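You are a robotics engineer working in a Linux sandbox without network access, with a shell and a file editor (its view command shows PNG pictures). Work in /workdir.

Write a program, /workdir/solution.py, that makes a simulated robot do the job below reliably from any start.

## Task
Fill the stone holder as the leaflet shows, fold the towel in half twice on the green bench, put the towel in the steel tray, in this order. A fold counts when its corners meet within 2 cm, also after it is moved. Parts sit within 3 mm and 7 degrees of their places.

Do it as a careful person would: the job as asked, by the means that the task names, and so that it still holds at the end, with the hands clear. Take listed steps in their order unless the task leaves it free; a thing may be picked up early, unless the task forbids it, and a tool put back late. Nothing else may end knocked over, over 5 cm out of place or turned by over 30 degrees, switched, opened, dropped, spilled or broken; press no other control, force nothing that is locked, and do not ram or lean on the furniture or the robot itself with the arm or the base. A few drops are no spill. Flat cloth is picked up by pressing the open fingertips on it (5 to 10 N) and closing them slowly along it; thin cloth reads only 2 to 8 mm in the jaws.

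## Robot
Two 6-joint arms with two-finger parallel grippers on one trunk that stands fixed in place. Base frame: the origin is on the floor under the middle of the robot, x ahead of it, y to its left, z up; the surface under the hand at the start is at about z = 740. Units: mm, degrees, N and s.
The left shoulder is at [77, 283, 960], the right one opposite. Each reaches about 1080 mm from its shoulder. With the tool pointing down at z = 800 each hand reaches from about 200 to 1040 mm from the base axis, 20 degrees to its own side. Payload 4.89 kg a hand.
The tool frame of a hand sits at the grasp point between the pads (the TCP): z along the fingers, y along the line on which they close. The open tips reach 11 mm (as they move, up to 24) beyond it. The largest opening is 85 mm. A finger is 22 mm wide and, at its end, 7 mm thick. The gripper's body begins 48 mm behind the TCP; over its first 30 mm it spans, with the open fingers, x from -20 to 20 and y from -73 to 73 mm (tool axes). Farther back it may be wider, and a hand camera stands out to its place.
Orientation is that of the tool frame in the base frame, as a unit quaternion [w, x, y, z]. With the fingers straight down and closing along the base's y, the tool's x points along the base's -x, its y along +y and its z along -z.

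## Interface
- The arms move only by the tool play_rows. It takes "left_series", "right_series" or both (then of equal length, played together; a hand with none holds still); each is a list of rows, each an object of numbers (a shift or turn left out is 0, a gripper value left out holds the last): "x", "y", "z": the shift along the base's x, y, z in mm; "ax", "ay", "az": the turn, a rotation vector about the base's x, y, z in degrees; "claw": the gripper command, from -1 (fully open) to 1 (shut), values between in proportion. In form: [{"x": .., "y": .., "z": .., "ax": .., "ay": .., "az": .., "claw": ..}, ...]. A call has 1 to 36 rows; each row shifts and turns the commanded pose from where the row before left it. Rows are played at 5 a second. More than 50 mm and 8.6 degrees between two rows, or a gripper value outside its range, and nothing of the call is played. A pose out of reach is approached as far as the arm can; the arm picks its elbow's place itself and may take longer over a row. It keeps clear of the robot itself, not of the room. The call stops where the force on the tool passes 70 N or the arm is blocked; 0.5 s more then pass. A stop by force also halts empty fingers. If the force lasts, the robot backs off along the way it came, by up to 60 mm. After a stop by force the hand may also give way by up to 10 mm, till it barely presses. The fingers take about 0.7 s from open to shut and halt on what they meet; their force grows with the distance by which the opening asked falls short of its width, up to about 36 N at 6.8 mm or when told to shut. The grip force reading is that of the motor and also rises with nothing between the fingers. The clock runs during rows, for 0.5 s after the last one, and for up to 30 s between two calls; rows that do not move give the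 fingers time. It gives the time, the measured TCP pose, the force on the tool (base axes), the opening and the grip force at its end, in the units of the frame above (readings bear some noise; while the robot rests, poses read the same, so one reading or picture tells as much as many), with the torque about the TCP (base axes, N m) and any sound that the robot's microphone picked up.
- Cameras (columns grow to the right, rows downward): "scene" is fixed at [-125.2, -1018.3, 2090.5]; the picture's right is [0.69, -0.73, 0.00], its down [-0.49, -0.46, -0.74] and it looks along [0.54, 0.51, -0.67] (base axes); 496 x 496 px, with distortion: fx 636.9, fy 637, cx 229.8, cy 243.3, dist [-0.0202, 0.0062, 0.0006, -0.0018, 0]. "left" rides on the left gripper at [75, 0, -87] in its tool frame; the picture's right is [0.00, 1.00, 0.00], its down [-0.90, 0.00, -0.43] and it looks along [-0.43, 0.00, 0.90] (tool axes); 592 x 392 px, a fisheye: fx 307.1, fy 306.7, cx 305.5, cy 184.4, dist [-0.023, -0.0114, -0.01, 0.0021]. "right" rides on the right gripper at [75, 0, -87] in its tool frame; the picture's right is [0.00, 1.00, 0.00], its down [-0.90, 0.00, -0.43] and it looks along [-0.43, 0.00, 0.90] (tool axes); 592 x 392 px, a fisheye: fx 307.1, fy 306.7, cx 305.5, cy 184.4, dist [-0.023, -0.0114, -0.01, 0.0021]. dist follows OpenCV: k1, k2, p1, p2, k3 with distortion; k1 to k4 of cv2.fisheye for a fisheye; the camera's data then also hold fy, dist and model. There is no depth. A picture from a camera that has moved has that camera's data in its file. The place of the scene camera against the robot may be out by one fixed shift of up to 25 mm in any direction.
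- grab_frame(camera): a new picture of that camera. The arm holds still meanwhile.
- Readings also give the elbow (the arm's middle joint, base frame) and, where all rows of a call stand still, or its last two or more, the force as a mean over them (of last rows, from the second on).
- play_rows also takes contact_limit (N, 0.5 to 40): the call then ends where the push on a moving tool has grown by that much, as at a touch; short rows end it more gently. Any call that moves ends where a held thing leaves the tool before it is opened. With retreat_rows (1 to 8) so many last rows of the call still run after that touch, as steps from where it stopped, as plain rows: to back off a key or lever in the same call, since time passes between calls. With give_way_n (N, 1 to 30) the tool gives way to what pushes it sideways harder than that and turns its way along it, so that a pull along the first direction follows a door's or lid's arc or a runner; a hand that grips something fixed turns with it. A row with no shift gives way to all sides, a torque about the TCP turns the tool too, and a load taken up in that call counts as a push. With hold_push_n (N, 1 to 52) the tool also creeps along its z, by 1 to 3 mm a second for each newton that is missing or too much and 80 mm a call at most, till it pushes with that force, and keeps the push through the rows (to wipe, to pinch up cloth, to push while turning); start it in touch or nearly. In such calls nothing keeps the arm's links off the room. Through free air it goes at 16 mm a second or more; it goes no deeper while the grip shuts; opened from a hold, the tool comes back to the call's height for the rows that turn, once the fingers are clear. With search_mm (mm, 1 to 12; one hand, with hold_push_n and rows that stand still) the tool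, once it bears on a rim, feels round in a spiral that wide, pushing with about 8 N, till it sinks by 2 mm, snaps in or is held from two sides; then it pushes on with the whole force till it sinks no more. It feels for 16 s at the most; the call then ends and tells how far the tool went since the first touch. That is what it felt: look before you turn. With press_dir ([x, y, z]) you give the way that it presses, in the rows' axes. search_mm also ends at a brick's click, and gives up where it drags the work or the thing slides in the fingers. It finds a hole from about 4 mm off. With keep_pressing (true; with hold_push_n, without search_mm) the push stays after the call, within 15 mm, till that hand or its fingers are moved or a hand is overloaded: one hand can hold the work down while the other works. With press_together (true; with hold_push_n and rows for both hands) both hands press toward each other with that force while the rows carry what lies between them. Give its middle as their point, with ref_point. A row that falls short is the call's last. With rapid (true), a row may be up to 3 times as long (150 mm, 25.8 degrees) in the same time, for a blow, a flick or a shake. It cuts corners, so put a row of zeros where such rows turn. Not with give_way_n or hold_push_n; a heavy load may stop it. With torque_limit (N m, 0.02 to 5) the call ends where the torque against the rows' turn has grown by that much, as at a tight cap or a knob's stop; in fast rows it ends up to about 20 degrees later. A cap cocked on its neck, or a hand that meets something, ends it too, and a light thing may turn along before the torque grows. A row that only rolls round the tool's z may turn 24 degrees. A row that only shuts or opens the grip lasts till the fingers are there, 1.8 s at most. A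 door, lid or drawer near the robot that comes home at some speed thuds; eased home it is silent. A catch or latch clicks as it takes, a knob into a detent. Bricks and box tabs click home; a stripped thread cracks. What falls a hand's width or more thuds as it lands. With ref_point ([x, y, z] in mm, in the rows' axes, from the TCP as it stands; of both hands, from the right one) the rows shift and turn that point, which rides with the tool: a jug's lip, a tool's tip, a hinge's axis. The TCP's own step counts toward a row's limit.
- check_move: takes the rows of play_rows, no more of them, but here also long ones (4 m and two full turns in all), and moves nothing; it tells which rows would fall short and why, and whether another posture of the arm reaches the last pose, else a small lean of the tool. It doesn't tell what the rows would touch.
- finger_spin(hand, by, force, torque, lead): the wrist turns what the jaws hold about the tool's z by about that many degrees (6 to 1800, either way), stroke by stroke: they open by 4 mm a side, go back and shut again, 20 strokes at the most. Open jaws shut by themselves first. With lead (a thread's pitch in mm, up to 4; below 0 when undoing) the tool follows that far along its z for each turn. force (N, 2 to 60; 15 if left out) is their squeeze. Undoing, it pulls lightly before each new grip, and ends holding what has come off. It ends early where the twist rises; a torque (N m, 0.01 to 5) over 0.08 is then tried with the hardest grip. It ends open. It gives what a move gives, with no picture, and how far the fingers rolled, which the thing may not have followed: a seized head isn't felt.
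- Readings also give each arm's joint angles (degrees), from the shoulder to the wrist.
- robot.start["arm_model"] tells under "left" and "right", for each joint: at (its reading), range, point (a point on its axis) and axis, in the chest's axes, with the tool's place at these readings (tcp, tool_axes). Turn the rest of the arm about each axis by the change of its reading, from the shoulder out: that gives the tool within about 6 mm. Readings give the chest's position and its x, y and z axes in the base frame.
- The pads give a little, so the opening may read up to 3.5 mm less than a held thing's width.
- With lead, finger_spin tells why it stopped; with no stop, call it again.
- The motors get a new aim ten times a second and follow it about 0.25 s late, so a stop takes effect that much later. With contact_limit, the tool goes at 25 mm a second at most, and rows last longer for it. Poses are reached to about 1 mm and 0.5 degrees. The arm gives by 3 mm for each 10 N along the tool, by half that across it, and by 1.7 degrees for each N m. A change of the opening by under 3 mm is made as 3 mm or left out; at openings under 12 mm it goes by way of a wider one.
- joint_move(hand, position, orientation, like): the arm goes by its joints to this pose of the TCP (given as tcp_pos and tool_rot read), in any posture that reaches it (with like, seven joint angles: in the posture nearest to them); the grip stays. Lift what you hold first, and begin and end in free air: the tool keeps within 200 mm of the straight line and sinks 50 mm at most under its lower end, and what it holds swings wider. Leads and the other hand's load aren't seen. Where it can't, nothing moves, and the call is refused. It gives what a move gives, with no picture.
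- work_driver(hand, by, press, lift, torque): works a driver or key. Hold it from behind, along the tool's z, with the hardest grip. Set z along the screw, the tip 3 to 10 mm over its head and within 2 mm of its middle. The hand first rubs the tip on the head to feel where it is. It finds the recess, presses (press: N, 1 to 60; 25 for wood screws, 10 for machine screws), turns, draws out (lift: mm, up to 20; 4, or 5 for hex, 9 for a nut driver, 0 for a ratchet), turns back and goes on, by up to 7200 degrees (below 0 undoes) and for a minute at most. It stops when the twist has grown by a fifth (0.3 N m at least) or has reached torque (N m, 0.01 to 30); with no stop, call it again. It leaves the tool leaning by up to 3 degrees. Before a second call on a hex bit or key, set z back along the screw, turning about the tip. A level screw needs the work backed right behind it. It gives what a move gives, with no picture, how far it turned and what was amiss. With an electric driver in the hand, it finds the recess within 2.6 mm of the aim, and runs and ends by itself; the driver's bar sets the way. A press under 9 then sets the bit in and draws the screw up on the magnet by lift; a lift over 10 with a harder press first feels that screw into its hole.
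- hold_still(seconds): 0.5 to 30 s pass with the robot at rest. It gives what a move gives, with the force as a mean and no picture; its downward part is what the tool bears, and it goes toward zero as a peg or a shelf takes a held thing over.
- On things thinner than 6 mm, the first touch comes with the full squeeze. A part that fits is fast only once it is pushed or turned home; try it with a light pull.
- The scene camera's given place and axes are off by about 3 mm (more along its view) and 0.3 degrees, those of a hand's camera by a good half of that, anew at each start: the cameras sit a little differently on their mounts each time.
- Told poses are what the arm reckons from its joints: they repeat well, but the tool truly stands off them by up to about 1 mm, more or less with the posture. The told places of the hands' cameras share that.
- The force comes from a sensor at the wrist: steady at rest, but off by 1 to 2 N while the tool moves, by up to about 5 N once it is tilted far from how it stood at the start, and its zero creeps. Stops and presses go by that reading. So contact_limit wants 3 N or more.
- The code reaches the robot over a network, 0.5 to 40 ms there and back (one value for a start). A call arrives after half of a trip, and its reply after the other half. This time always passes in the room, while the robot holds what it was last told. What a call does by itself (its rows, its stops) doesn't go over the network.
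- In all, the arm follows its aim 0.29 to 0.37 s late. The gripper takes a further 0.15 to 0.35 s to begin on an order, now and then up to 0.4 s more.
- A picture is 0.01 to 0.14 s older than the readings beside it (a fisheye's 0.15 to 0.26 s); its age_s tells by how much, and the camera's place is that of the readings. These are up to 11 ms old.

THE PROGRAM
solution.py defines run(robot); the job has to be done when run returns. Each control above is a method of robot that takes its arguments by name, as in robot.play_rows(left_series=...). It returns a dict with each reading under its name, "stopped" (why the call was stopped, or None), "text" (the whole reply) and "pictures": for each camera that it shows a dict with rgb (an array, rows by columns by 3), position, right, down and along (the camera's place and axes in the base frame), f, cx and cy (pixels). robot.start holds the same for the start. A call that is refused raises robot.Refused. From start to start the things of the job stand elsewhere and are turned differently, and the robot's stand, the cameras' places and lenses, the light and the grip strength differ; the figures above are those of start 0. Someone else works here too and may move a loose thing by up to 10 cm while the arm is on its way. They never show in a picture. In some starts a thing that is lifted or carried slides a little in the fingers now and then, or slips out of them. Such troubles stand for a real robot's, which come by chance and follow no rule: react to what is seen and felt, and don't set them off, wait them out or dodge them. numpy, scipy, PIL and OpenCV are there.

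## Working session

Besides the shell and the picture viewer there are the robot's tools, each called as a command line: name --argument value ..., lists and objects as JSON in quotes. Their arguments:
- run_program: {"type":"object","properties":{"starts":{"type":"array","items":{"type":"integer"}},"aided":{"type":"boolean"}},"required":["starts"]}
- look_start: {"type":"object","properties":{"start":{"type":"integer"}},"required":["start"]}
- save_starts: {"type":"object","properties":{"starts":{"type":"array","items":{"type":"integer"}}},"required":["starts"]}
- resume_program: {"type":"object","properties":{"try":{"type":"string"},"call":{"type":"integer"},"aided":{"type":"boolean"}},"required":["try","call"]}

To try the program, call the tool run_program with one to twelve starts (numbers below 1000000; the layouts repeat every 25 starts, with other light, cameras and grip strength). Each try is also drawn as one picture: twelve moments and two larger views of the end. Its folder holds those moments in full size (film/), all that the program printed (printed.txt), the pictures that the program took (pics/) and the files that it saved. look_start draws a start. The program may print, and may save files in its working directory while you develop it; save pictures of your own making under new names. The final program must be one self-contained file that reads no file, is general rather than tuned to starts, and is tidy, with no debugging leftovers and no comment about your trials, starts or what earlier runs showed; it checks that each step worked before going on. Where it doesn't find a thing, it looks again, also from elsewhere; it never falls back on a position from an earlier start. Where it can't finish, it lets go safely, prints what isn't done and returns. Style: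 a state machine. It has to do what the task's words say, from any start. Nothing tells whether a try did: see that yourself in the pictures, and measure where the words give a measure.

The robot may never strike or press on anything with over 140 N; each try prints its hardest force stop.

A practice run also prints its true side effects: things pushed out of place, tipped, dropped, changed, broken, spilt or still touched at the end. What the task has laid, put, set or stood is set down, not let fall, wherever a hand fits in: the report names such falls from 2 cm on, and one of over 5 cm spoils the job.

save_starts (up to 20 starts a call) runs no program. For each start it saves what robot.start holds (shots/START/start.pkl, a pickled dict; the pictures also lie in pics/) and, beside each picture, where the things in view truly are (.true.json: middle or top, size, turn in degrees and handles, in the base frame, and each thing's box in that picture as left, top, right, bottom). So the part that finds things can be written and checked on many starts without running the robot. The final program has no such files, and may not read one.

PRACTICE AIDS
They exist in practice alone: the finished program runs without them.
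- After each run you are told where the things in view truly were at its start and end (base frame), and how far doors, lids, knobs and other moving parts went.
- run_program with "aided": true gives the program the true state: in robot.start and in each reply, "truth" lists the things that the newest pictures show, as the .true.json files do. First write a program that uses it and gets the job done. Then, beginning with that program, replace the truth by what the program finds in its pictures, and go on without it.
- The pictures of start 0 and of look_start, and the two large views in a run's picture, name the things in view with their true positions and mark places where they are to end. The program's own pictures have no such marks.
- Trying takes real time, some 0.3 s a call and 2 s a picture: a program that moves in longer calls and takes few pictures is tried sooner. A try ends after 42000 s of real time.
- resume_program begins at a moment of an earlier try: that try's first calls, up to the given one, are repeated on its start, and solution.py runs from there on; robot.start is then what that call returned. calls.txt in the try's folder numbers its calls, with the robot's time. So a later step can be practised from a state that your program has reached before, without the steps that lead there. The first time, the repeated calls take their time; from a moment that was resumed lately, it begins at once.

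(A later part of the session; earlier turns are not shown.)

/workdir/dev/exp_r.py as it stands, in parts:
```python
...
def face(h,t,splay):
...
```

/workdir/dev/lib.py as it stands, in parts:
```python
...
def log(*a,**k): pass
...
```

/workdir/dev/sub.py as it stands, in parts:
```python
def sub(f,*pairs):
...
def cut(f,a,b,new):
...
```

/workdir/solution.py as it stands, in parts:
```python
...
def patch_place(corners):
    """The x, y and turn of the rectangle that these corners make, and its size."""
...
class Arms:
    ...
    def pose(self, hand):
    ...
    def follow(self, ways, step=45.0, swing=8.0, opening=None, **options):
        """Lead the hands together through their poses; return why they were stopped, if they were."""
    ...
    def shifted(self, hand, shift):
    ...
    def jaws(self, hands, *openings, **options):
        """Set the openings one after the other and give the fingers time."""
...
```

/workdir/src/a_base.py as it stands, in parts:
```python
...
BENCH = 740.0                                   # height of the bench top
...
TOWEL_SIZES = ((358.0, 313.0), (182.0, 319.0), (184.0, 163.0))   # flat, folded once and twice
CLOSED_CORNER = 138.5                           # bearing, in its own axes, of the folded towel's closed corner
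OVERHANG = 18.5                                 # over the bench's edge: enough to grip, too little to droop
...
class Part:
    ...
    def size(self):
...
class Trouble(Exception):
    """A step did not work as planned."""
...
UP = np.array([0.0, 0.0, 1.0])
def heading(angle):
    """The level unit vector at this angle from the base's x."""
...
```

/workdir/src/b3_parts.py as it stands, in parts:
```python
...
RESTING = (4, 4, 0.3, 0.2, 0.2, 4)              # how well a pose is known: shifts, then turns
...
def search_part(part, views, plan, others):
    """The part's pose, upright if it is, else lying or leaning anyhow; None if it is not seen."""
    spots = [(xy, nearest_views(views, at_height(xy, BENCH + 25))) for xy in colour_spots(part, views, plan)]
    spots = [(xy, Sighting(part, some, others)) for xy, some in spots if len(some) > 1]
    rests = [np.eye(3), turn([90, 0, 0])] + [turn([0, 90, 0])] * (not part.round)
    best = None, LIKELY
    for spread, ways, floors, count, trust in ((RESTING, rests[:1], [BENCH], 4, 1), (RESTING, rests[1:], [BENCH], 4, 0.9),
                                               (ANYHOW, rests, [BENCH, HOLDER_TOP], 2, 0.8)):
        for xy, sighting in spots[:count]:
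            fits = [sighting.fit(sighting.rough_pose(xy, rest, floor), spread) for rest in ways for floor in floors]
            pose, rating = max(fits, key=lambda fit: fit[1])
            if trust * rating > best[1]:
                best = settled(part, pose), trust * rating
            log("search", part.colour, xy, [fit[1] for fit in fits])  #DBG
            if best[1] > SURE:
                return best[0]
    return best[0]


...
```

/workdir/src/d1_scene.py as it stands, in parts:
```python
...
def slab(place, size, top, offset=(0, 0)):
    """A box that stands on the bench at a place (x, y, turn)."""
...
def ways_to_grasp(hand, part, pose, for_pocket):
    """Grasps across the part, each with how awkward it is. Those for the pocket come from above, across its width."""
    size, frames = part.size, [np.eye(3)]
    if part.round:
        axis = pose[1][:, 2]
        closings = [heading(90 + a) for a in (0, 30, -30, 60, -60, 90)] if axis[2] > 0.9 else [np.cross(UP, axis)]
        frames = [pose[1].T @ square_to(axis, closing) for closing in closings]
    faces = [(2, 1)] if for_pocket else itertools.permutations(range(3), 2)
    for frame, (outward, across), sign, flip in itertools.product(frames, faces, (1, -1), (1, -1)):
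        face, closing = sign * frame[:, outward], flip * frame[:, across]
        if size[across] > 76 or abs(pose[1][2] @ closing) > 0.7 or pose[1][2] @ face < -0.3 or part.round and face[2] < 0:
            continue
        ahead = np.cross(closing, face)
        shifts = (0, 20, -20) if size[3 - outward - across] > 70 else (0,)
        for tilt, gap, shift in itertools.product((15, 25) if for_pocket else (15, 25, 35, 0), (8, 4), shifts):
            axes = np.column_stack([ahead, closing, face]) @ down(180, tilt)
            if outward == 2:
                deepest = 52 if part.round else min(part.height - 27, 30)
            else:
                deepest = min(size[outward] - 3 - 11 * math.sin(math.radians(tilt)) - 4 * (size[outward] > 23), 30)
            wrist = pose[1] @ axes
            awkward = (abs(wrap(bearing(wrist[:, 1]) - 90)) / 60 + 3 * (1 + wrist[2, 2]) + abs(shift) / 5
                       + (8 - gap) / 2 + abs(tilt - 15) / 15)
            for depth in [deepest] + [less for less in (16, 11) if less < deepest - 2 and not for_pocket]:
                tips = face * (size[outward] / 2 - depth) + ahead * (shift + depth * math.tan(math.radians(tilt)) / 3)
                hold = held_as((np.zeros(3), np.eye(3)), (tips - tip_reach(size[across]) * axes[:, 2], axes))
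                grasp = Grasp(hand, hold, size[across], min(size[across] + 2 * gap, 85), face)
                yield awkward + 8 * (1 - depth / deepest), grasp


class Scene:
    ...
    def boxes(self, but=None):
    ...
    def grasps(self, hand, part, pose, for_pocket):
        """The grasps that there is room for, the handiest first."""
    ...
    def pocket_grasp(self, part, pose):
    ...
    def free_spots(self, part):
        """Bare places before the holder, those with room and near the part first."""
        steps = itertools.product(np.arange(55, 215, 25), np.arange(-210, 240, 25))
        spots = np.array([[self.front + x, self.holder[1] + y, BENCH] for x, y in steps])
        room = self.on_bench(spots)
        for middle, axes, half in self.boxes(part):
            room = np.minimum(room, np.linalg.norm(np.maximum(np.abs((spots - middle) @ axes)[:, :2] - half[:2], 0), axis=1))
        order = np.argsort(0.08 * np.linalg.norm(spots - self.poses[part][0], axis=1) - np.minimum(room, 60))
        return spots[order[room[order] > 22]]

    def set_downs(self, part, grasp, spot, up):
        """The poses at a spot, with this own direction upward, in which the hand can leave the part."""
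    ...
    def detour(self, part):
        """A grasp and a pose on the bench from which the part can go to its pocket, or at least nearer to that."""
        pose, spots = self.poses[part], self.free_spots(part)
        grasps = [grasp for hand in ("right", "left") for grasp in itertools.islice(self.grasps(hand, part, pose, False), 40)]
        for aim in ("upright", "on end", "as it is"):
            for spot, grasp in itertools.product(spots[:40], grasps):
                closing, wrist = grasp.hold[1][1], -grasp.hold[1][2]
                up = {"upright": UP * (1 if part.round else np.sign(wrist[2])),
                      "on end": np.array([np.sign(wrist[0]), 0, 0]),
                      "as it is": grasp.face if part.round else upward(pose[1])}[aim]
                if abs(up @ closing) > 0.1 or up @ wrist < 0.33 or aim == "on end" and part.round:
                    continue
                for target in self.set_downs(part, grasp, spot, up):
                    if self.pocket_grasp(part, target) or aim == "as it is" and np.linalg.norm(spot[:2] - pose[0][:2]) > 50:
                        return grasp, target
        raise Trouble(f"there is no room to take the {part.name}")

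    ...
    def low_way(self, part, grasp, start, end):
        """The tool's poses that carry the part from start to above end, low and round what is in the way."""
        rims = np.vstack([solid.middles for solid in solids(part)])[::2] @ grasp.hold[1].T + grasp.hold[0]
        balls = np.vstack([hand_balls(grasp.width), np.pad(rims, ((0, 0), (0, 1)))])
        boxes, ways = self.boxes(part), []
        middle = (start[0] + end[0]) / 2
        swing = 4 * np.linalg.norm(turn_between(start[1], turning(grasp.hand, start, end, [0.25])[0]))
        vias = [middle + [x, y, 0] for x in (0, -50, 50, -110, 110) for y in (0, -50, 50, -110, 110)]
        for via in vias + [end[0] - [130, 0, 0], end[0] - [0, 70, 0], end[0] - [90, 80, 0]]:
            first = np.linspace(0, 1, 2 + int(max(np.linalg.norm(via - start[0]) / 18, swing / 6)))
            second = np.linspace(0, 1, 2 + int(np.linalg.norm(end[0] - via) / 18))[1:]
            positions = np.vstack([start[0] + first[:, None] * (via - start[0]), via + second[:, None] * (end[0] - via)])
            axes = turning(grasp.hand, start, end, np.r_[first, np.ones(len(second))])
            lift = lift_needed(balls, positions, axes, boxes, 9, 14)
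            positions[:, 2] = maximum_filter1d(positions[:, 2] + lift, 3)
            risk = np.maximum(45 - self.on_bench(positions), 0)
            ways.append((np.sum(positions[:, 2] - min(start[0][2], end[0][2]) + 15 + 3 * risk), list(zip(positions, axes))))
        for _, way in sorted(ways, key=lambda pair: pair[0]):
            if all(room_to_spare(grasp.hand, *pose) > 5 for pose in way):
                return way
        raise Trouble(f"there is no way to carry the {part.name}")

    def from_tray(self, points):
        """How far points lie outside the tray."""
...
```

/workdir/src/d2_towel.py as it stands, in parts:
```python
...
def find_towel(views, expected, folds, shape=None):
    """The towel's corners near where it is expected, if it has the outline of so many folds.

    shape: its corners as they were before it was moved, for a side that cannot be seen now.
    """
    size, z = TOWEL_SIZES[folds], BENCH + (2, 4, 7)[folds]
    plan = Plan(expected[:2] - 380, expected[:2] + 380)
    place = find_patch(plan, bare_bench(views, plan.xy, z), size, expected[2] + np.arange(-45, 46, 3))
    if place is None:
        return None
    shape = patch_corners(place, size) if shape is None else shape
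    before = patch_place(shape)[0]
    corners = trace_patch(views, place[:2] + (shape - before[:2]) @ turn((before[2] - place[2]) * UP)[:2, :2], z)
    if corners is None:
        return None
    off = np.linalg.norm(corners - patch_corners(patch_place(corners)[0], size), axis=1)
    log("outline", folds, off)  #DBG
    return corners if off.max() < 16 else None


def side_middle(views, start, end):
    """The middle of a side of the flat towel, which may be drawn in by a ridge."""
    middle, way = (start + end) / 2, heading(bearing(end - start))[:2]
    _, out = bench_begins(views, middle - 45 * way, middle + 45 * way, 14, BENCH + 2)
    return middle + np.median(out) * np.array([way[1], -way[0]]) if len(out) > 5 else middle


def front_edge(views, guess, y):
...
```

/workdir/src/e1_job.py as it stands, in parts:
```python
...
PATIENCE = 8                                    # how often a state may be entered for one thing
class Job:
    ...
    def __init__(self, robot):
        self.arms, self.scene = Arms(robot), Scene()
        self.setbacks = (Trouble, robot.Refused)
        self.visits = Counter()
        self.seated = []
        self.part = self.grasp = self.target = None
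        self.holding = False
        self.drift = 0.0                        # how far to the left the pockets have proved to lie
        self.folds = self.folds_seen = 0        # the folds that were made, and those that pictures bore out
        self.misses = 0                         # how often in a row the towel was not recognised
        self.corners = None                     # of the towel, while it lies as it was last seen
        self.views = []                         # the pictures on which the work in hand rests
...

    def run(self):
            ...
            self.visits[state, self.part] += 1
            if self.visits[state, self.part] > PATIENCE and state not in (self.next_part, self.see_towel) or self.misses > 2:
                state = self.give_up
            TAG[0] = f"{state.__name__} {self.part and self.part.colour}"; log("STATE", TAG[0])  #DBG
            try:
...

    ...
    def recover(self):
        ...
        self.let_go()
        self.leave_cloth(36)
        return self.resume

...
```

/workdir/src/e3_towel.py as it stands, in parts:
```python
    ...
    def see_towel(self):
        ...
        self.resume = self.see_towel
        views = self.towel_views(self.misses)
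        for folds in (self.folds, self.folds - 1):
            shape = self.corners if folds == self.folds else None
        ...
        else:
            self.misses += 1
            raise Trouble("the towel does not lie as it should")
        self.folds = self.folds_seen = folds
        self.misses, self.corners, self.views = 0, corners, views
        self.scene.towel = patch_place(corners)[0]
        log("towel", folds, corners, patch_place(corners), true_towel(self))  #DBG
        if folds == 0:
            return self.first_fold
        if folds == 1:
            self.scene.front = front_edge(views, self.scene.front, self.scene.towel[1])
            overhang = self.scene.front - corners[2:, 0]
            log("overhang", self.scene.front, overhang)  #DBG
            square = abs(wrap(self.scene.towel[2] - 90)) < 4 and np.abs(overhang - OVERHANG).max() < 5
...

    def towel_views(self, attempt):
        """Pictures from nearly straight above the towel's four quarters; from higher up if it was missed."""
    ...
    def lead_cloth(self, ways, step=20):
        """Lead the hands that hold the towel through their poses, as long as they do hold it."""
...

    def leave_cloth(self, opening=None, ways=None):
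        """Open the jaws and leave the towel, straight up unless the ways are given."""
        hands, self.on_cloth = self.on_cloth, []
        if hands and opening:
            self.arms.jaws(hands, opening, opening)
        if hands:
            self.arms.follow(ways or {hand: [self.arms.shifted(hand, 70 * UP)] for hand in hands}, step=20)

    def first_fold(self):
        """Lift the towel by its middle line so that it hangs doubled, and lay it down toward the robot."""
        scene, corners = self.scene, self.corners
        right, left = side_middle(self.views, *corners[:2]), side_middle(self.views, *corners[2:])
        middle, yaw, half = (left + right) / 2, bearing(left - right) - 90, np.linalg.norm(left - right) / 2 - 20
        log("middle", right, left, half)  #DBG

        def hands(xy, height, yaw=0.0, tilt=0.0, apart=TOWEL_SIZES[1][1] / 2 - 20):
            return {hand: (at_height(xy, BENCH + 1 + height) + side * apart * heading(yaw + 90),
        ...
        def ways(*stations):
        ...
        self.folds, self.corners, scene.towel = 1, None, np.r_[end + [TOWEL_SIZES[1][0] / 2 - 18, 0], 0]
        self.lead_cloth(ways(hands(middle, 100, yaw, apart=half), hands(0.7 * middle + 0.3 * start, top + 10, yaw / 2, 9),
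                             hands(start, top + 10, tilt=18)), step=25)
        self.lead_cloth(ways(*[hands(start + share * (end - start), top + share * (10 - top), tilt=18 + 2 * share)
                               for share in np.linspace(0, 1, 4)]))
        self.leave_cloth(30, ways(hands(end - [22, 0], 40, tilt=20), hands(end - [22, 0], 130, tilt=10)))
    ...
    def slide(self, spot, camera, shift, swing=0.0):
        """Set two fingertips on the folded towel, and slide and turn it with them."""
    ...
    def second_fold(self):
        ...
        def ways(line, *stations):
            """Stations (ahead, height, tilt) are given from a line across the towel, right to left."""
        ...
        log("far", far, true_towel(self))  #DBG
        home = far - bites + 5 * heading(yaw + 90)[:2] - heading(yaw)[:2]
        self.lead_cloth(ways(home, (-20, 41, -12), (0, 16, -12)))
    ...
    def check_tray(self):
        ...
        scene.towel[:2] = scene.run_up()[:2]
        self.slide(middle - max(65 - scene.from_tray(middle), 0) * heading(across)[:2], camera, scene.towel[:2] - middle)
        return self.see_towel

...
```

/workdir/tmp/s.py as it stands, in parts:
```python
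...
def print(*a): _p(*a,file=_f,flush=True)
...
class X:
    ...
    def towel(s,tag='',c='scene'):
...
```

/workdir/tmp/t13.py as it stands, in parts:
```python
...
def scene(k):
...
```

```bash
cd /workdir && export OMP_NUM_THREADS=1 && python3 - <<'E'
exec(open('dev/sub.py').read())
f='src/d1_scene.py'
sub(f,'''        boxes, ways = self.boxes(part), []
''','''        boxes, ways = self.boxes(part) + [slab(self.towel, TOWEL_SIZES[0], BENCH + TOWEL_RIDGES)], []
''')
sub('src/a_base.py','CLOSED_CORNER = ','TOWEL_RIDGES = 15.0                             # the open towel does not lie quite flat\nCLOSED_CORNER = ')
f='src/d2_towel.py'
sub(f,'''    log("outline", folds, off)  #DBG
    return corners if off.max() < 16 else None
''','''    log("outline", folds, off)  #DBG
    return corners if off.max() < (16 if folds else 35) else None


def corners_meet(corners, folds):
    """Whether a folded towel's outline is as small as it is when its corners lie on each other."""
    sides = np.linalg.norm(corners - np.roll(corners, -1, 0), axis=1).reshape(2, 2).max(0)
    excess = np.maximum(sides - TOWEL_SIZES[folds], 0)
    excess[folds - 1] *= 2                      # a crease that is off its place shows by half only
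    return np.linalg.norm(excess) < 16
''')
f='src/e3_towel.py'
cut(f,'        for folds in (self.folds, self.folds - 1):','        self.scene.towel = patch_place(corners)[0]','''        self.misses += 1
        for folds in {0: [0], 1: [1, 0], 2: [2, 1]}[self.folds]:
            corners = find_towel(views, self.scene.towel, folds, self.corners if folds == self.folds else None)
            if corners is not None:
                break
        else:
            raise Trouble("the towel does not lie as it should")
        if folds and not corners_meet(corners, folds):
            raise Trouble("the towel's corners do not meet")
        self.folds = self.folds_seen = folds
        self.misses, self.corners, self.views = 0, corners, views
''')
sub(f,'''        views = self.towel_views(self.misses)
''','''        views = self.towel_views(self.misses)
''','5 * heading(yaw + 90)[:2] - heading(yaw)[:2]','5 * heading(yaw + 90)[:2] + 2 * heading(yaw)[:2]',
'''    def leave_cloth(self, opening=None, ways=None):
        """Open the jaws and leave the towel, straight up unless the ways are given."""
        hands, self.on_cloth = self.on_cloth, []
        if hands and opening:
            self.arms.jaws(hands, opening, opening)
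        if hands:
            self.arms.follow(ways or {hand: [self.arms.shifted(hand, 70 * UP)] for hand in hands}, step=20)
''','''    def leave_cloth(self, opening=None, ways=None):
        """Open the jaws and leave the towel, straight up unless the ways are given."""
        hands, self.on_cloth = self.on_cloth, []
        if opening:
            self.arms.jaws(hands, opening, opening)
        self.arms.follow(ways or {hand: [self.arms.shifted(hand, 70 * UP)] for hand in hands}, step=20)

    def lay_cloth_down(self):
        """Break off the work on the towel: lower what is held of it, and let go."""
        if self.on_cloth:
            drop = min(self.arms.aim[hand][0][2] for hand in self.on_cloth) - BENCH - 40
            if drop > 10:
                self.arms.follow({hand: [self.arms.shifted(hand, -drop * UP)] for hand in self.on_cloth},
                                 contact_limit=6)
            self.leave_cloth(36)
''','''        self.slide(middle - max(65 - scene.from_tray(middle), 0) * heading(across)[:2], camera, scene.towel[:2] - middle)
''','''        spot = middle - max(65 - scene.from_tray(middle), 0) * heading(across)[:2]
        self.slide(spot, camera, scene.towel[:2] - middle)
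''','''        self.lead_cloth(ways(hands(middle, 100, yaw, apart=half), hands(0.7 * middle + 0.3 * start, top + 10, yaw / 2, 9),
                             hands(start, top + 10, tilt=18)), step=25)
''','''        self.lead_cloth(ways(hands(middle, 100, yaw, apart=half),
                             hands(0.7 * middle + 0.3 * start, top + 10, yaw / 2, 9),
                             hands(start, top + 10, tilt=18)), step=25)
''')
s=open('src/e1_job.py').read().replace('self.leave_cloth(36)','self.lay_cloth_down()'); open('src/e1_job.py','w').write(s)
sub('src/e1_job.py','''            if self.visits[state, self.part] > PATIENCE and state not in (self.next_part, self.see_towel) or self.misses > 2:
''','''            stuck = self.visits[state, self.part] > PATIENCE and state not in (self.next_part, self.see_towel)
            if stuck or self.misses > 2:
''','(Trouble, robot.Refused)','(Trouble, robot.Refused, np.linalg.LinAlgError)')
sub('src/b3_parts.py','''    for spread, ways, floors, count, trust in ((RESTING, rests[:1], [BENCH], 4, 1), (RESTING, rests[1:], [BENCH], 4, 0.9),
''','''    for spread, ways, floors, count, trust in ((RESTING, rests[:1], [BENCH], 4, 1.0),
                                               (RESTING, rests[1:], [BENCH], 4, 0.9),
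''')
sub('src/d1_scene.py','''        if size[across] > 76 or abs(pose[1][2] @ closing) > 0.7 or pose[1][2] @ face < -0.3 or part.round and face[2] < 0:
''','''        from_below = pose[1][2] @ face < -0.3 or part.round and face[2] < 0
        if size[across] > 76 or abs(pose[1][2] @ closing) > 0.7 or from_below:
''','''            room = np.minimum(room, np.linalg.norm(np.maximum(np.abs((spots - middle) @ axes)[:, :2] - half[:2], 0), axis=1))
''','''            beside = np.maximum(np.abs((spots - middle) @ axes) - half, 0)
            room = np.minimum(room, np.linalg.norm(beside[:, :2], axis=1))
''','''        grasps = [grasp for hand in ("right", "left") for grasp in itertools.islice(self.grasps(hand, part, pose, False), 40)]
''','''        grasps = [grasp for hand in ("right", "left")
                  for grasp in itertools.islice(self.grasps(hand, part, pose, False), 40)]
''','''                for target in self.set_downs(part, grasp, spot, up):
                    if self.pocket_grasp(part, target) or aim == "as it is" and np.linalg.norm(spot[:2] - pose[0][:2]) > 50:
''','''                elsewhere = aim == "as it is" and np.linalg.norm(spot[:2] - pose[0][:2]) > 50
                for target in self.set_downs(part, grasp, spot, up):
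                    if elsewhere or self.pocket_grasp(part, target):
''','''            positions = np.vstack([start[0] + first[:, None] * (via - start[0]), via + second[:, None] * (end[0] - via)])
''','''            positions = np.vstack([start[0] + np.outer(first, via - start[0]), via + np.outer(second, end[0] - via)])
''','''            ways.append((np.sum(positions[:, 2] - min(start[0][2], end[0][2]) + 15 + 3 * risk), list(zip(positions, axes))))
''','''            cost = np.sum(positions[:, 2] - min(start[0][2], end[0][2]) + 15 + 3 * risk)
            ways.append((cost, list(zip(positions, axes))))
''')
E
python3 dev/build.py --final; awk 'length>120{print FNR": "$0}' solution.py | cut -c1-130; python3 dev/mock.py 6 | tail -1; python3 dev/build.py; (python3 tmp/t13.py 2>&1 | grep -c STUCK); python3 - <<'E'
exec(open('/workdir/dev/lib.py').read())
import re
def nums(l): return [float(x) for x in re.findall(r'-?\d+\.?\d*',l)]
print({bool(corners_meet(np.reshape(nums(l)[1:9],(4,2)),int(l[6]))) for r in glob.glob('runs/037*')+glob.glob('runs/045*') for l in open(r+'/log.txt') if l.startswith(('towel 1','towel 2'))})
E
```

```text
1873 lines
mock ok t=133
1920 lines
0
{True}
```

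run_program --starts '[400,402,406,410,412,413,414,415,417,418,421,423]'

```text
start 400: the program ran to its end; ended at 844 s after 557 calls; force stops 0; side effects: none; picture: runs/046_start400/film.png
truly, at the start (base frame, mm): coarse water stone middle [738.0, -145.0, 765.0], turned -81.0 degrees; medium water stone middle [739.0, -237.0, 765.0], turned -88.0 degrees; fine water stone middle [717.0, -300.0, 765.0], turned -88.0 degrees; leather strop middle [735.0, -377.0, 763.0], turned -94.0 degrees; long slip stone middle [784.0, -456.0, 762.0], turned -27.0 degrees; short slip stone middle [683.0, -439.0, 762.0], turned 120.0 degrees; rubbing stone middle [762.0, 380.0, 767.0], turned 61.0 degrees; polishing bar middle [672.0, 482.0, 770.0], turned -26.0 degrees; honing oil flask middle [808.0, 287.0, 790.0], turned -75.0 degrees; towel middle [855.0, 80.0, 742.0], its own corners [[678.0, 236.0, 741.0], [678.0, -76.0, 741.0], [1033.0, -75.0, 741.0], [1033.0, 236.0, 742.0]], 96% lying open; green bench top [985.0, 80.0, 740.0], turned -90.0 degrees; cloth tray top [972.0, 396.0, 744.0], turned -90.0 degrees
truly, at the end (base frame, mm): coarse water stone middle [946.0, -152.0, 773.0], turned -90.0 degrees; medium water stone middle [946.0, -201.0, 773.0], turned -90.0 degrees; fine water stone middle [946.0, -244.0, 773.0], turned -90.0 degrees; leather strop middle [946.0, -287.0, 771.0], turned -90.0 degrees; long slip stone middle [983.0, -326.0, 770.0], turned -90.0 degrees; short slip stone middle [895.0, -326.0, 770.0], turned 90.0 degrees; rubbing stone middle [887.0, -369.0, 775.0], turned 90.0 degrees; polishing bar middle [944.0, -370.0, 778.0], turned -90.0 degrees; honing oil flask middle [1001.0, -371.0, 798.0],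 turned -50.0 degrees; towel middle [970.0, 396.0, 748.0], its own corners [[894.0, 315.0, 750.0], [887.0, 316.0, 745.0], [886.0, 317.0, 747.0], [886.0, 316.0, 748.0]], 25% lying open; green bench top [985.0, 80.0, 740.0], turned -90.0 degrees; cloth tray top [972.0, 396.0, 744.0], turned -90.0 degrees
Done: the holder is full, and the folded towel lies in the tray.

start 402: the program ran to its end; ended at 781 s after 490 calls; force stops 0; side effects: none; picture: runs/046_start402/film.png
truly, at the start (base frame, mm): coarse water stone middle [680.0, -268.0, 765.0], turned -68.0 degrees; medium water stone middle [714.0, -161.0, 765.0], turned -82.0 degrees; fine water stone middle [757.0, -530.0, 765.0], turned 80.0 degrees; leather strop middle [710.0, -374.0, 763.0], turned 80.0 degrees; long slip stone middle [745.0, -470.0, 762.0], turned 88.0 degrees; short slip stone middle [659.0, -465.0, 762.0], turned 55.0 degrees; rubbing stone middle [697.0, 347.0, 767.0], turned 175.0 degrees; polishing bar middle [688.0, 529.0, 770.0], turned 87.0 degrees; honing oil flask middle [640.0, 316.0, 790.0], turned -51.0 degrees; towel middle [805.0, 30.0, 742.0], its own corners [[628.0, 186.0, 741.0], [628.0, -126.0, 741.0], [983.0, -124.0, 741.0], [983.0, 186.0, 742.0]], 96% lying open; green bench top [935.0, 30.0, 740.0], turned -90.0 degrees; cloth tray top [869.0, 341.0, 744.0], turned -81.0 degrees; steel tray middle [869.0, 341.0, 751.0], turned -81.0 degrees; stone holder leaflet middle [1100.0, -256.0, 873.0], turned -88.0 degrees
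truly, at the end (base frame, mm): coarse water stone middle [895.0, -203.0, 773.0], turned -90.0 degrees; medium water stone middle [896.0, -250.0, 773.0], turned -90.0 degrees; fine water stone middle [896.0, -295.0, 773.0], turned 90.0 degrees; leather strop middle [895.0, -337.0, 771.0], turned 90.0 degrees; long slip stone middle [933.0, -377.0, 770.0], turned 90.0 degrees; short slip stone middle [845.0, -375.0, 770.0], turned 90.0 degrees; rubbing stone middle [838.0, -420.0, 775.0], turned -90.0 degrees; polishing bar middle [893.0, -420.0, 778.0], turned 90.0 degrees; honing oil flask middle [951.0, -421.0, 798.0], turned -75.0 degrees; towel middle [876.0, 355.0, 748.0], its own corners [[809.0, 264.0, 749.0], [802.0, 270.0, 745.0], [800.0, 270.0, 747.0], [804.0, 264.0, 747.0]], 25% lying open; green bench top [935.0, 30.0, 740.0], turned -90.0 degrees; cloth tray top [869.0, 341.0, 744.0], turned -81.0 degrees
Done: the holder is full, and the folded towel lies in the tray.

start 406: the program ran to its end; ended at 195 s after 135 calls; force stops 1, the hardest at 70 N; side effects: none; picture: runs/046_start406/film.png
truly, at the start (base frame, mm): coarse water stone middle [720.0, -101.0, 765.0], turned -85.0 degrees; medium water stone middle [722.0, -172.0, 765.0], turned -106.0 degrees; fine water stone middle [773.0, -241.0, 765.0], turned -79.0 degrees; leather strop middle [753.0, -305.0, 763.0], turned -100.0 degrees; long slip stone middle [829.0, -379.0, 762.0], turned 56.0 degrees; short slip stone middle [682.0, -367.0, 762.0], turned -128.0 degrees; rubbing stone middle [699.0, 555.0, 767.0], turned 157.0 degrees; polishing bar middle [706.0, 342.0, 770.0], turned 109.0 degrees; honing oil flask middle [745.0, 397.0, 790.0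], turned 76.0 degrees; towel middle [855.0, 130.0, 742.0], its own corners [[678.0, 286.0, 741.0], [678.0, -26.0, 741.0], [1033.0, -25.0, 741.0], [1033.0, 286.0, 742.0]], 96% lying open; green bench top [985.0, 130.0, 740.0], turned -90.0 degrees; cloth tray top [934.0, 474.0, 744.0], turned -68.0 degrees
truly, at the end (base frame, mm): coarse water stone middle [782.0, -97.0, 815.0], turned -120.0 degrees; medium water stone middle [722.0, -172.0, 765.0], turned -106.0 degrees; fine water stone middle [773.0, -241.0, 765.0], turned -79.0 degrees; leather strop middle [753.0, -305.0, 763.0], turned -100.0 degrees; long slip stone middle [829.0, -379.0, 762.0], turned 56.0 degrees; short slip stone middle [682.0, -367.0, 762.0], turned -128.0 degrees; rubbing stone middle [699.0, 555.0, 767.0], turned 157.0 degrees; polishing bar middle [706.0, 342.0, 770.0], turned 109.0 degrees; honing oil flask middle [745.0, 397.0, 790.0], turned 76.0 degrees; towel middle [855.0, 130.0, 742.0], its own corners [[678.0, 286.0, 741.0], [678.0, -26.0, 741.0], [1033.0, -25.0, 741.0], [1033.0, 286.0, 742.0]], 96% lying open; green bench top [985.0, 130.0, 740.0], turned -90.0 degrees; cloth tray top [934.0, 474.0, 744.0], turned -68.0 degrees
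carry: the coarse water stone slipped or met something
approach: the coarse water stone is not where it was
carry: the coarse water stone slipped or met something
approach: a pose is out of the arm's reach
recover: a pose is out of the arm's reach
recover: a pose is out of the arm's reach
recover: a pose is out of the arm's reach
recover: a pose is out of the arm's reach
recover: a pose is out of the arm's reach
Not done: the coarse water stone into the holder, the medium water stone into the holder, the fine water stone into the holder, the leather strop into the holder, the long slip stone into the holder, the short slip stone into the holder, the rubbing stone into the holder, the polishing bar into the holder, the honing oil flask into the holder, the towel's first fold, the towel's second fold, the towel into the tray
give_up: a pose is out of the arm's reach

start 410: the program ran to its end; ended at 854 s after 546 calls; force stops 0; side effects: none; picture: runs/046_start410/film.png
truly, at the start (base frame, mm): coarse water stone middle [675.0, -160.0, 765.0], turned 101.0 degrees; medium water stone middle [702.0, -96.0, 765.0], turned 86.0 degrees; fine water stone middle [691.0, -465.0, 765.0], turned 103.0 degrees; leather strop middle [683.0, -358.0, 763.0], turned -99.0 degrees; long slip stone middle [685.0, -271.0, 762.0], turned -9.0 degrees; short slip stone middle [746.0, -269.0, 762.0], turned -167.0 degrees; rubbing stone middle [765.0, 474.0, 767.0], turned 109.0 degrees; polishing bar middle [741.0, 613.0, 770.0], turned 74.0 degrees; honing oil flask middle [746.0, 388.0, 790.0], turned 36.0 degrees; towel middle [805.0, 80.0, 742.0], its own corners [[628.0, 236.0, 741.0], [628.0, -76.0, 741.0], [983.0, -75.0, 741.0], [983.0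, 236.0, 742.0]], 96% lying open; green bench top [935.0, 80.0, 740.0], turned -90.0 degrees; cloth tray top [945.0, 387.0, 744.0], turned -94.0 degrees
truly, at the end (base frame, mm): coarse water stone middle [895.0, -153.0, 773.0], turned 90.0 degrees; medium water stone middle [896.0, -201.0, 773.0], turned 90.0 degrees; fine water stone middle [896.0, -244.0, 773.0], turned 90.0 degrees; leather strop middle [896.0, -286.0, 771.0], turned -90.0 degrees; long slip stone middle [933.0, -327.0, 770.0], turned -90.0 degrees; short slip stone middle [845.0, -327.0, 770.0], turned -90.0 degrees; rubbing stone middle [836.0, -371.0, 775.0], turned 90.0 degrees; polishing bar middle [894.0, -371.0, 778.0], turned 90.0 degrees; honing oil flask middle [951.0, -370.0, 798.0], turned 35.0 degrees; towel middle [940.0, 394.0, 748.0], its own corners [[856.0, 322.0, 750.0], [849.0, 323.0, 745.0], [847.0, 323.0, 747.0], [849.0, 322.0, 748.0]], 26% lying open; green bench top [935.0, 80.0, 740.0], turned -90.0 degrees; cloth tray top [945.0, 387.0, 744.0], turned -94.0 degrees; wax tin middle [780.0, -800.0, 752.0], turned -90.0 degrees
Done: the holder is full, and the folded towel lies in the tray.

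start 412: the program ran to its end; ended at 794 s after 514 calls; force stops 0; side effects: none; picture: runs/046_start412/film.png
truly, at the start (base frame, mm): coarse water stone middle [683.0, -138.0, 765.0], turned -97.0 degrees; medium water stone middle [698.0, -210.0, 765.0], turned -74.0 degrees; fine water stone middle [805.0, -450.0, 765.0], turned 14.0 degrees; leather strop middle [699.0, -318.0, 763.0], turned -82.0 degrees; long slip stone middle [699.0, -384.0, 762.0], turned 87.0 degrees; short slip stone middle [659.0, -449.0, 762.0], turned -171.0 degrees; rubbing stone middle [679.0, 268.0, 767.0], turned -115.0 degrees; polishing bar middle [692.0, 348.0, 770.0], turned 45.0 degrees; honing oil flask middle [653.0, 443.0, 790.0], turned 125.0 degrees; towel middle [805.0, 80.0, 742.0], its own corners [[628.0, 236.0, 741.0], [628.0, -76.0, 741.0], [983.0, -75.0, 741.0], [983.0, 236.0, 742.0]], 96% lying open; green bench top [935.0, 80.0, 740.0], turned -90.0 degrees; cloth tray top [881.0, 446.0, 744.0], turned -77.0 degrees; steel tray middle [881.0, 446.0, 751.0], turned -77.0 degrees
truly, at the end (base frame, mm): coarse water stone middle [896.0, -153.0, 773.0], turned -90.0 degrees; medium water stone middle [896.0, -200.0, 773.0], turned -90.0 degrees; fine water stone middle [896.0, -244.0, 773.0], turned 90.0 degrees; leather strop middle [896.0, -286.0, 771.0], turned -90.0 degrees; long slip stone middle [933.0, -326.0, 770.0], turned 90.0 degrees; short slip stone middle [845.0, -326.0, 770.0], turned -90.0 degrees; rubbing stone middle [836.0, -371.0, 775.0], turned 89.0 degrees; polishing bar middle [892.0, -370.0, 778.0], turned 90.0 degrees; honing oil flask middle [950.0, -370.0, 798.0], turned 134.0 degrees; towel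 middle [873.0, 454.0, 748.0], its own corners [[809.0, 366.0, 750.0], [800.0, 362.0, 745.0], [799.0, 361.0, 747.0], [801.0, 365.0, 748.0]], 26% lying open; green bench top [935.0, 80.0, 740.0], turned -90.0 degrees; cloth tray top [881.0, 446.0, 744.0], turned -77.0 degrees; wax tin middle [780.0, -800.0, 752.0], turned -90.0 degrees
Done: the holder is full, and the folded towel lies in the tray.

start 413: the program ran to its end; ended at 794 s after 483 calls; force stops 0; side effects: none; picture: runs/046_start413/film.png
truly, at the start (base frame, mm): coarse water stone middle [699.0, -311.0, 765.0], turned -92.0 degrees; medium water stone middle [717.0, -400.0, 765.0], turned 86.0 degrees; fine water stone middle [754.0, -531.0, 765.0], turned -169.0 degrees; leather strop middle [700.0, -438.0, 763.0], turned -90.0 degrees; long slip stone middle [661.0, -243.0, 762.0], turned -91.0 degrees; short slip stone middle [805.0, -553.0, 762.0], turned -5.0 degrees; rubbing stone middle [675.0, 232.0, 767.0], turned 94.0 degrees; polishing bar middle [756.0, 186.0, 770.0], turned -51.0 degrees; honing oil flask middle [644.0, 494.0, 790.0], turned 13.0 degrees; towel middle [785.0, 11.0, 742.0], its own corners [[616.0, 176.0, 741.0], [601.0, -136.0, 741.0], [956.0, -152.0, 741.0], [970.0, 158.0, 742.0]], 97% lying open; green bench top [935.0, -20.0, 740.0], turned -90.0 degrees; cloth tray top [927.0, 338.0, 744.0], turned -84.0 degrees; steel tray middle [927.0, 338.0, 751.0], turned -84.0 degrees
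truly, at the end (base frame, mm): coarse water stone middle [895.0, -251.0, 773.0], turned -90.0 degrees; medium water stone middle [896.0, -299.0, 773.0], turned 90.0 degrees; fine water stone middle [896.0, -344.0, 773.0], turned -90.0 degrees; leather strop middle [896.0, -385.0, 771.0], turned -90.0 degrees; long slip stone middle [933.0, -425.0, 770.0], turned -90.0 degrees; short slip stone middle [844.0, -425.0, 770.0], turned -90.0 degrees; rubbing stone middle [838.0, -469.0, 775.0], turned 90.0 degrees; polishing bar middle [893.0, -469.0, 778.0], turned -89.0 degrees; honing oil flask middle [952.0, -469.0, 798.0], turned -131.0 degrees; towel middle [925.0, 347.0, 748.0], its own corners [[846.0, 268.0, 750.0], [844.0, 265.0, 745.0], [842.0, 265.0, 747.0], [841.0, 266.0, 748.0]], 26% lying open; green bench top [935.0, -20.0, 740.0], turned -90.0 degrees; cloth tray top [927.0, 338.0, 744.0], turned -84.0 degrees
carry: the honing oil flask slipped or met something
Done: the holder is full, and the folded towel lies in the tray.

start 414: the program ran to its end; ended at 798 s after 491 calls; force stops 0; side effects: none; picture: runs/046_start414/film.png
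truly, at the start (base frame, mm): coarse water stone middle [714.0, -132.0, 765.0], turned -86.0 degrees; medium water stone middle [713.0, -60.0, 765.0], turned 75.0 degrees; fine water stone middle [705.0, -188.0, 765.0], turned -90.0 degrees; leather strop middle [623.0, -294.0, 763.0], turned -9.0 degrees; long slip stone middle [700.0, -297.0, 762.0], turned 22.0 degrees; short slip stone middle [794.0, -406.0, 762.0], turned 72.0 degrees; rubbing stone middle [732.0, 573.0, 767.0], turned -40.0 degrees; polishing bar middle [649.0, 482.0, 770.0], turned 169.0 degrees; honing oil flask middle [645.0, 368.0, 790.0], turned 145.0 degrees; towel middle [805.0, 130.0, 742.0], its own corners [[628.0, 286.0, 741.0], [628.0, -26.0, 741.0], [983.0, -24.0, 741.0], [983.0, 286.0, 742.0]], 96% lying open; green bench top [935.0, 130.0, 740.0], turned -90.0 degrees; cloth tray top [913.0, 455.0, 744.0], turned -98.0 degrees; steel tray middle [913.0, 455.0, 751.0], turned -98.0 degrees
truly, at the end (base frame, mm): coarse water stone middle [896.0, -101.0, 773.0], turned -90.0 degrees; medium water stone middle [895.0, -149.0, 773.0], turned 90.0 degrees; fine water stone middle [896.0, -193.0, 773.0], turned -90.0 degrees; leather strop middle [896.0, -235.0, 771.0], turned -90.0 degrees; long slip stone middle [933.0, -276.0, 770.0], turned 90.0 degrees; short slip stone middle [846.0, -276.0, 770.0], turned 90.0 degrees; rubbing stone middle [838.0, -320.0, 775.0], turned -90.0 degrees; polishing bar middle [894.0, -319.0, 778.0], turned -90.0 degrees; honing oil flask middle [952.0, -319.0, 798.0], turned 147.0 degrees; towel middle [909.0, 465.0, 748.0], its own corners [[818.0, 404.0, 750.0], [810.0, 407.0, 745.0], [808.0, 406.0, 747.0], [809.0, 405.0, 748.0]],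 26% lying open; green bench top [935.0, 130.0, 740.0], turned -90.0 degrees; cloth tray top [913.0, 455.0, 744.0], turned -98.0 degrees; wax tin middle [780.0, -750.0, 752.0], turned -90.0 degrees
Done: the holder is full, and the folded towel lies in the tray.

start 415: the program ran to its end; ended at 831 s after 532 calls; force stops 0; side effects: none; picture: runs/046_start415/film.png
truly, at the start (base frame, mm): coarse water stone middle [728.0, -223.0, 765.0], turned -67.0 degrees; medium water stone middle [702.0, -391.0, 765.0], turned -83.0 degrees; fine water stone middle [696.0, -510.0, 765.0], turned 15.0 degrees; leather strop middle [605.0, -388.0, 763.0], turned -1.0 degrees; long slip stone middle [614.0, -522.0, 762.0], turned 44.0 degrees; short slip stone middle [828.0, -518.0, 762.0], turned -115.0 degrees; rubbing stone middle [726.0, 271.0, 767.0], turned -134.0 degrees; polishing bar middle [626.0, 218.0, 770.0], turned -104.0 degrees; honing oil flask middle [712.0, 398.0, 790.0], turned -66.0 degrees; towel middle [787.0, 2.0, 742.0], its own corners [[627.0, 175.0, 741.0], [595.0, -135.0, 741.0], [949.0, -170.0, 741.0], [980.0, 139.0, 742.0]], 96% lying open; green bench top [935.0, -20.0, 740.0], turned -90.0 degrees; cloth tray top [926.0, 354.0, 744.0], turned -110.0 degrees
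truly, at the end (base frame, mm): coarse water stone middle [895.0, -251.0, 773.0], turned -90.0 degrees; medium water stone middle [896.0, -299.0, 773.0], turned -90.0 degrees; fine water stone middle [895.0, -343.0, 773.0], turned 90.0 degrees; leather strop middle [895.0, -385.0, 771.0], turned -90.0 degrees; long slip stone middle [933.0, -425.0, 770.0], turned 90.0 degrees; short slip stone middle [845.0, -425.0, 770.0], turned 90.0 degrees; rubbing stone middle [838.0, -470.0, 775.0], turned -90.0 degrees; polishing bar middle [894.0, -471.0, 778.0], turned -89.0 degrees; honing oil flask middle [952.0, -470.0, 798.0], turned -78.0 degrees; towel middle [921.0, 352.0, 748.0], its own corners [[812.0, 307.0, 750.0], [818.0, 307.0, 745.0], [817.0, 307.0, 747.0], [811.0, 308.0, 748.0]], 26% lying open; green bench top [935.0, -20.0, 740.0], turned -90.0 degrees; cloth tray top [926.0, 354.0, 744.0], turned -110.0 degrees
Done: the holder is full, and the folded towel lies in the tray.

start 417: the program ran to its end; ended at 757 s after 470 calls; force stops 0; side effects: none; picture: runs/046_start417/film.png
truly, at the start (base frame, mm): coarse water stone middle [790.0, -184.0, 765.0], turned -62.0 degrees; medium water stone middle [774.0, -434.0, 765.0], turned -61.0 degrees; fine water stone middle [675.0, -357.0, 765.0], turned -173.0 degrees; leather strop middle [734.0, -506.0, 763.0], turned 94.0 degrees; long slip stone middle [776.0, -336.0, 762.0], turned -39.0 degrees; short slip stone middle [687.0, -167.0, 762.0], turned 7.0 degrees; rubbing stone middle [682.0, 419.0, 767.0], turned -158.0 degrees; polishing bar middle [797.0, 554.0, 770.0], turned 42.0 degrees; honing oil flask middle [737.0, 257.0, 790.0], turned -2.0 degrees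; towel middle [855.0, 31.0, 742.0], its own corners [[678.0, 186.0, 741.0], [678.0, -126.0, 741.0], [1033.0, -124.0, 741.0], [1033.0, 186.0, 742.0]], 96% lying open; green bench top [985.0, 30.0, 740.0], turned -90.0 degrees; cloth tray top [919.0, 340.0, 744.0], turned -100.0 degrees
truly, at the end (base frame, mm): coarse water stone middle [946.0, -201.0, 773.0], turned -90.0 degrees; medium water stone middle [946.0, -249.0, 773.0], turned -90.0 degrees; fine water stone middle [946.0, -293.0, 773.0], turned -90.0 degrees; leather strop middle [945.0, -335.0, 771.0], turned 90.0 degrees; long slip stone middle [983.0, -375.0, 770.0], turned -90.0 degrees; short slip stone middle [896.0, -377.0, 770.0], turned 90.0 degrees; rubbing stone middle [888.0, -420.0, 775.0], turned -90.0 degrees; polishing bar middle [944.0, -419.0, 778.0], turned -89.0 degrees; honing oil flask middle [1002.0, -419.0, 798.0], turned 0.0 degrees; towel middle [927.0, 348.0, 748.0], its own corners [[835.0, 292.0, 751.0], [828.0, 283.0, 745.0], [827.0, 284.0, 747.0], [829.0, 289.0, 748.0]], 26% lying open; green bench top [985.0, 30.0, 740.0], turned -90.0 degrees; cloth tray top [919.0, 340.0, 744.0], turned -100.0 degrees
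Done: the holder is full, and the folded towel lies in the tray.

start 418: the program ran to its end; ended at 757 s after 487 calls; force stops 0; side effects: none; picture: runs/046_start418/film.png
truly, at the start (base frame, mm): coarse water stone middle [700.0, -275.0, 765.0], turned -90.0 degrees; medium water stone middle [712.0, -321.0, 765.0], turned -87.0 degrees; fine water stone middle [709.0, -383.0, 765.0], turned -88.0 degrees; leather strop middle [738.0, -557.0, 763.0], turned -65.0 degrees; long slip stone middle [713.0, -446.0, 762.0], turned 140.0 degrees; short slip stone middle [757.0, -193.0, 762.0], turned -60.0 degrees; rubbing stone middle [628.0, 192.0, 767.0], turned 163.0 degrees; polishing bar middle [688.0, 299.0, 770.0], turned -164.0 degrees; honing oil flask middle [643.0, 459.0, 790.0], turned -137.0 degrees; towel middle [792.0, 6.0, 742.0], its own corners [[610.0, 156.0, 741.0], [621.0, -155.0, 741.0], [975.0, -142.0, 741.0], [964.0, 168.0, 742.0]], 97% lying open; green bench top [935.0, -20.0, 740.0], turned -90.0 degrees; cloth tray top [926.0, 314.0, 744.0], turned -113.0 degrees; stone holder leaflet middle [1111.0, -297.0, 873.0], turned -90.0 degrees; steel tray middle [926.0, 314.0, 751.0], turned -113.0 degrees
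truly, at the end (base frame, mm): coarse water stone middle [895.0, -251.0, 773.0], turned -90.0 degrees; medium water stone middle [896.0, -299.0, 773.0], turned -90.0 degrees; fine water stone middle [896.0, -343.0, 773.0], turned -90.0 degrees; leather strop middle [896.0, -385.0, 771.0], turned -90.0 degrees; long slip stone middle [933.0, -425.0, 770.0], turned 90.0 degrees; short slip stone middle [845.0, -425.0, 770.0], turned -90.0 degrees; rubbing stone middle [837.0, -469.0, 775.0], turned 90.0 degrees; polishing bar middle [892.0, -469.0, 778.0], turned 90.0 degrees; honing oil flask middle [950.0, -469.0, 798.0], turned -139.0 degrees; towel middle [930.0, 317.0, 748.0], its own corners [[827.0, 280.0, 751.0], [821.0, 278.0, 745.0], [819.0, 280.0, 747.0], [821.0, 279.0, 748.0]], 26% lying open; green bench top [935.0, -20.0, 740.0], turned -90.0 degrees; cloth tray top [926.0, 314.0, 744.0], turned -113.0 degrees
carry: the rubbing stone slipped or met something
Done: the holder is full, and the folded towel lies in the tray.

start 421: the program ran to its end; ended at 821 s after 538 calls; force stops 0; side effects: none; picture: runs/046_start421/film.png
truly, at the start (base frame, mm): coarse water stone middle [678.0, -173.0, 765.0], turned -79.0 degrees; medium water stone middle [671.0, -239.0, 765.0], turned -95.0 degrees; fine water stone middle [676.0, -288.0, 765.0], turned -86.0 degrees; leather strop middle [689.0, -340.0, 763.0], turned -94.0 degrees; long slip stone middle [689.0, -420.0, 762.0], turned -75.0 degrees; short slip stone middle [795.0, -425.0, 762.0], turned -103.0 degrees; rubbing stone middle [657.0, 259.0, 768.0], turned 110.0 degrees; polishing bar middle [721.0, 274.0, 771.0], turned -141.0 degrees; honing oil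 flask middle [671.0, 355.0, 790.0], turned -36.0 degrees; towel middle [844.0, 102.0, 742.0], its own corners [[667.0, 261.0, 741.0], [665.0, -52.0, 741.0], [1021.0, -56.0, 741.0], [1024.0, 256.0, 742.0]], 96% lying open; green bench top [935.0, 80.0, 740.0], turned -90.0 degrees; cloth tray top [906.0, 462.0, 744.0], turned -73.0 degrees
truly, at the end (base frame, mm): coarse water stone middle [895.0, -153.0, 773.0], turned -90.0 degrees; medium water stone middle [896.0, -201.0, 773.0], turned -90.0 degrees; fine water stone middle [895.0, -245.0, 773.0], turned -90.0 degrees; leather strop middle [896.0, -286.0, 771.0], turned -90.0 degrees; long slip stone middle [933.0, -327.0, 770.0], turned -90.0 degrees; short slip stone middle [845.0, -327.0, 770.0], turned -89.0 degrees; rubbing stone middle [837.0, -370.0, 775.0], turned 91.0 degrees; polishing bar middle [892.0, -371.0, 778.0], turned -90.0 degrees; honing oil flask middle [950.0, -371.0, 798.0], turned -3.0 degrees; towel middle [914.0, 464.0, 748.0], its own corners [[864.0, 356.0, 749.0], [867.0, 366.0, 745.0], [865.0, 365.0, 746.0], [863.0, 357.0, 748.0]], 26% lying open; green bench top [935.0, 80.0, 740.0], turned -90.0 degrees; cloth tray top [906.0, 462.0, 744.0], turned -73.0 degrees; wax tin middle [780.0, -800.0, 752.0], turned -90.0 degrees
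insert: the leather strop did not go into its pocket
carry: the honing oil flask slipped or met something
Done: the holder is full, and the folded towel lies in the tray.

start 423: the program ran to its end; ended at 802 s after 499 calls; force stops 0; side effects: none; picture: runs/046_start423/film.png
truly, at the start (base frame, mm): coarse water stone middle [730.0, -57.0, 765.0], turned -92.0 degrees; medium water stone middle [704.0, -177.0, 765.0], turned -94.0 degrees; fine water stone middle [914.0, -366.0, 765.0], turned -111.0 degrees; leather strop middle [678.0, -229.0, 763.0], turned -85.0 degrees; long slip stone middle [675.0, -336.0, 762.0], turned 61.0 degrees; short slip stone middle [668.0, -276.0, 762.0], turned -82.0 degrees; rubbing stone middle [727.0, 369.0, 767.0], turned -4.0 degrees; polishing bar middle [677.0, 472.0, 770.0], turned 82.0 degrees; honing oil flask middle [624.0, 581.0, 790.0], turned -128.0 degrees; towel middle [818.0, 203.0, 742.0], its own corners [[641.0, 358.0, 741.0], [643.0, 46.0, 741.0], [998.0, 50.0, 741.0], [995.0, 360.0, 742.0]], 95% lying open; green bench top [935.0, 180.0, 740.0], turned -90.0 degrees; cloth tray top [886.0, 551.0, 744.0], turned -102.0 degrees; steel tray middle [886.0, 551.0, 751.0], turned -102.0 degrees
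truly, at the end (base frame, mm): coarse water stone middle [896.0, -51.0, 773.0], turned -90.0 degrees; medium water stone middle [896.0, -100.0, 773.0], turned -90.0 degrees; fine water stone middle [896.0, -144.0, 773.0], turned -90.0 degrees; leather strop middle [896.0, -186.0, 771.0], turned -90.0 degrees; long slip stone middle [933.0, -226.0, 770.0], turned 90.0 degrees; short slip stone middle [845.0, -226.0, 770.0], turned -90.0 degrees; rubbing stone middle [837.0, -269.0, 775.0], turned -90.0 degrees; honing oil flask middle [952.0, -269.0, 798.0], turned -135.0 degrees; towel middle [899.0, 565.0, 748.0], its own corners [[807.0, 501.0, 750.0], [803.0, 505.0, 745.0], [801.0, 505.0, 747.0], [801.0, 502.0, 748.0]], 26% lying open; green bench top [935.0, 180.0, 740.0], turned -90.0 degrees; cloth tray top [886.0, 551.0, 744.0], turned -102.0 degrees; wax tin middle [780.0, -700.0, 752.0], turned -90.0 degrees; steel tray middle [886.0, 551.0, 751.0], turned -102.0 degrees
Done: the holder is full, and the folded towel lies in the tray.
```

```bash
cd /workdir && python3 dev/sum.py 046
```

```text
046_start400 ins9 sd3 seek0 peck2 srch0 ts2 lu2 exp0 [2328, 2328, 0] DONE
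046_start402 ins9 sd2 seek0 peck0 srch0 ts2 lu2 exp1 [2195, 2195, 0] DONE
046_start406 ins0 sd2 seek2 peck0 srch0 ts0 lu0 exp0  NOT-DONE
      carry blue:ter stone slipped or met something ; approach blue:se water stone is not where it was ; carry blue:ter stone slipped or met something ; approach blue:a pose is out of the arm's reach ; recover blue:a pose is out of the arm's reach ; recover blue:a pose is out of the arm's reach ; recover blue:a pose is out of the arm's reach ; recover blue:a pose is out of the arm's reach ; recover blue:a pose is out of th
046_start410 ins9 sd3 seek0 peck0 srch0 ts2 lu3 exp0 [2713, 2713, 0] DONE
046_start412 ins9 sd3 seek0 peck1 srch0 ts2 lu2 exp4 [2242, 2242, 0] DONE
046_start413 ins9 sd1 seek1 peck1 srch0 ts1 lu2 exp0 [2356, 2356, 0] DONE
      carry orange:oil flask slipped or met something
046_start414 ins9 sd3 seek0 peck0 srch1 ts1 lu2 exp2 [2078, 2078, 0] DONE
046_start415 ins9 sd3 seek0 peck0 srch0 ts2 lu3 exp0 [2147, 2148, 0] DONE
046_start417 ins9 sd2 seek0 peck0 srch0 ts1 lu2 exp0 [2240, 2240, 0] DONE
046_start418 ins9 sd2 seek1 peck0 srch0 ts1 lu2 exp1 [2785, 2785, 0] DONE
      carry black:ing stone slipped or met something
046_start421 ins10 sd2 seek1 peck1 srch0 ts2 lu2 exp0 [2561, 2561, 0] DONE
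      insert brown:r strop did not go into its pocket ; carry orange:oil flask slipped or met something
046_start423 ins9 sd3 seek0 peck0 srch0 ts1 lu2 exp3 [2498, 2498, 0] DONE
```

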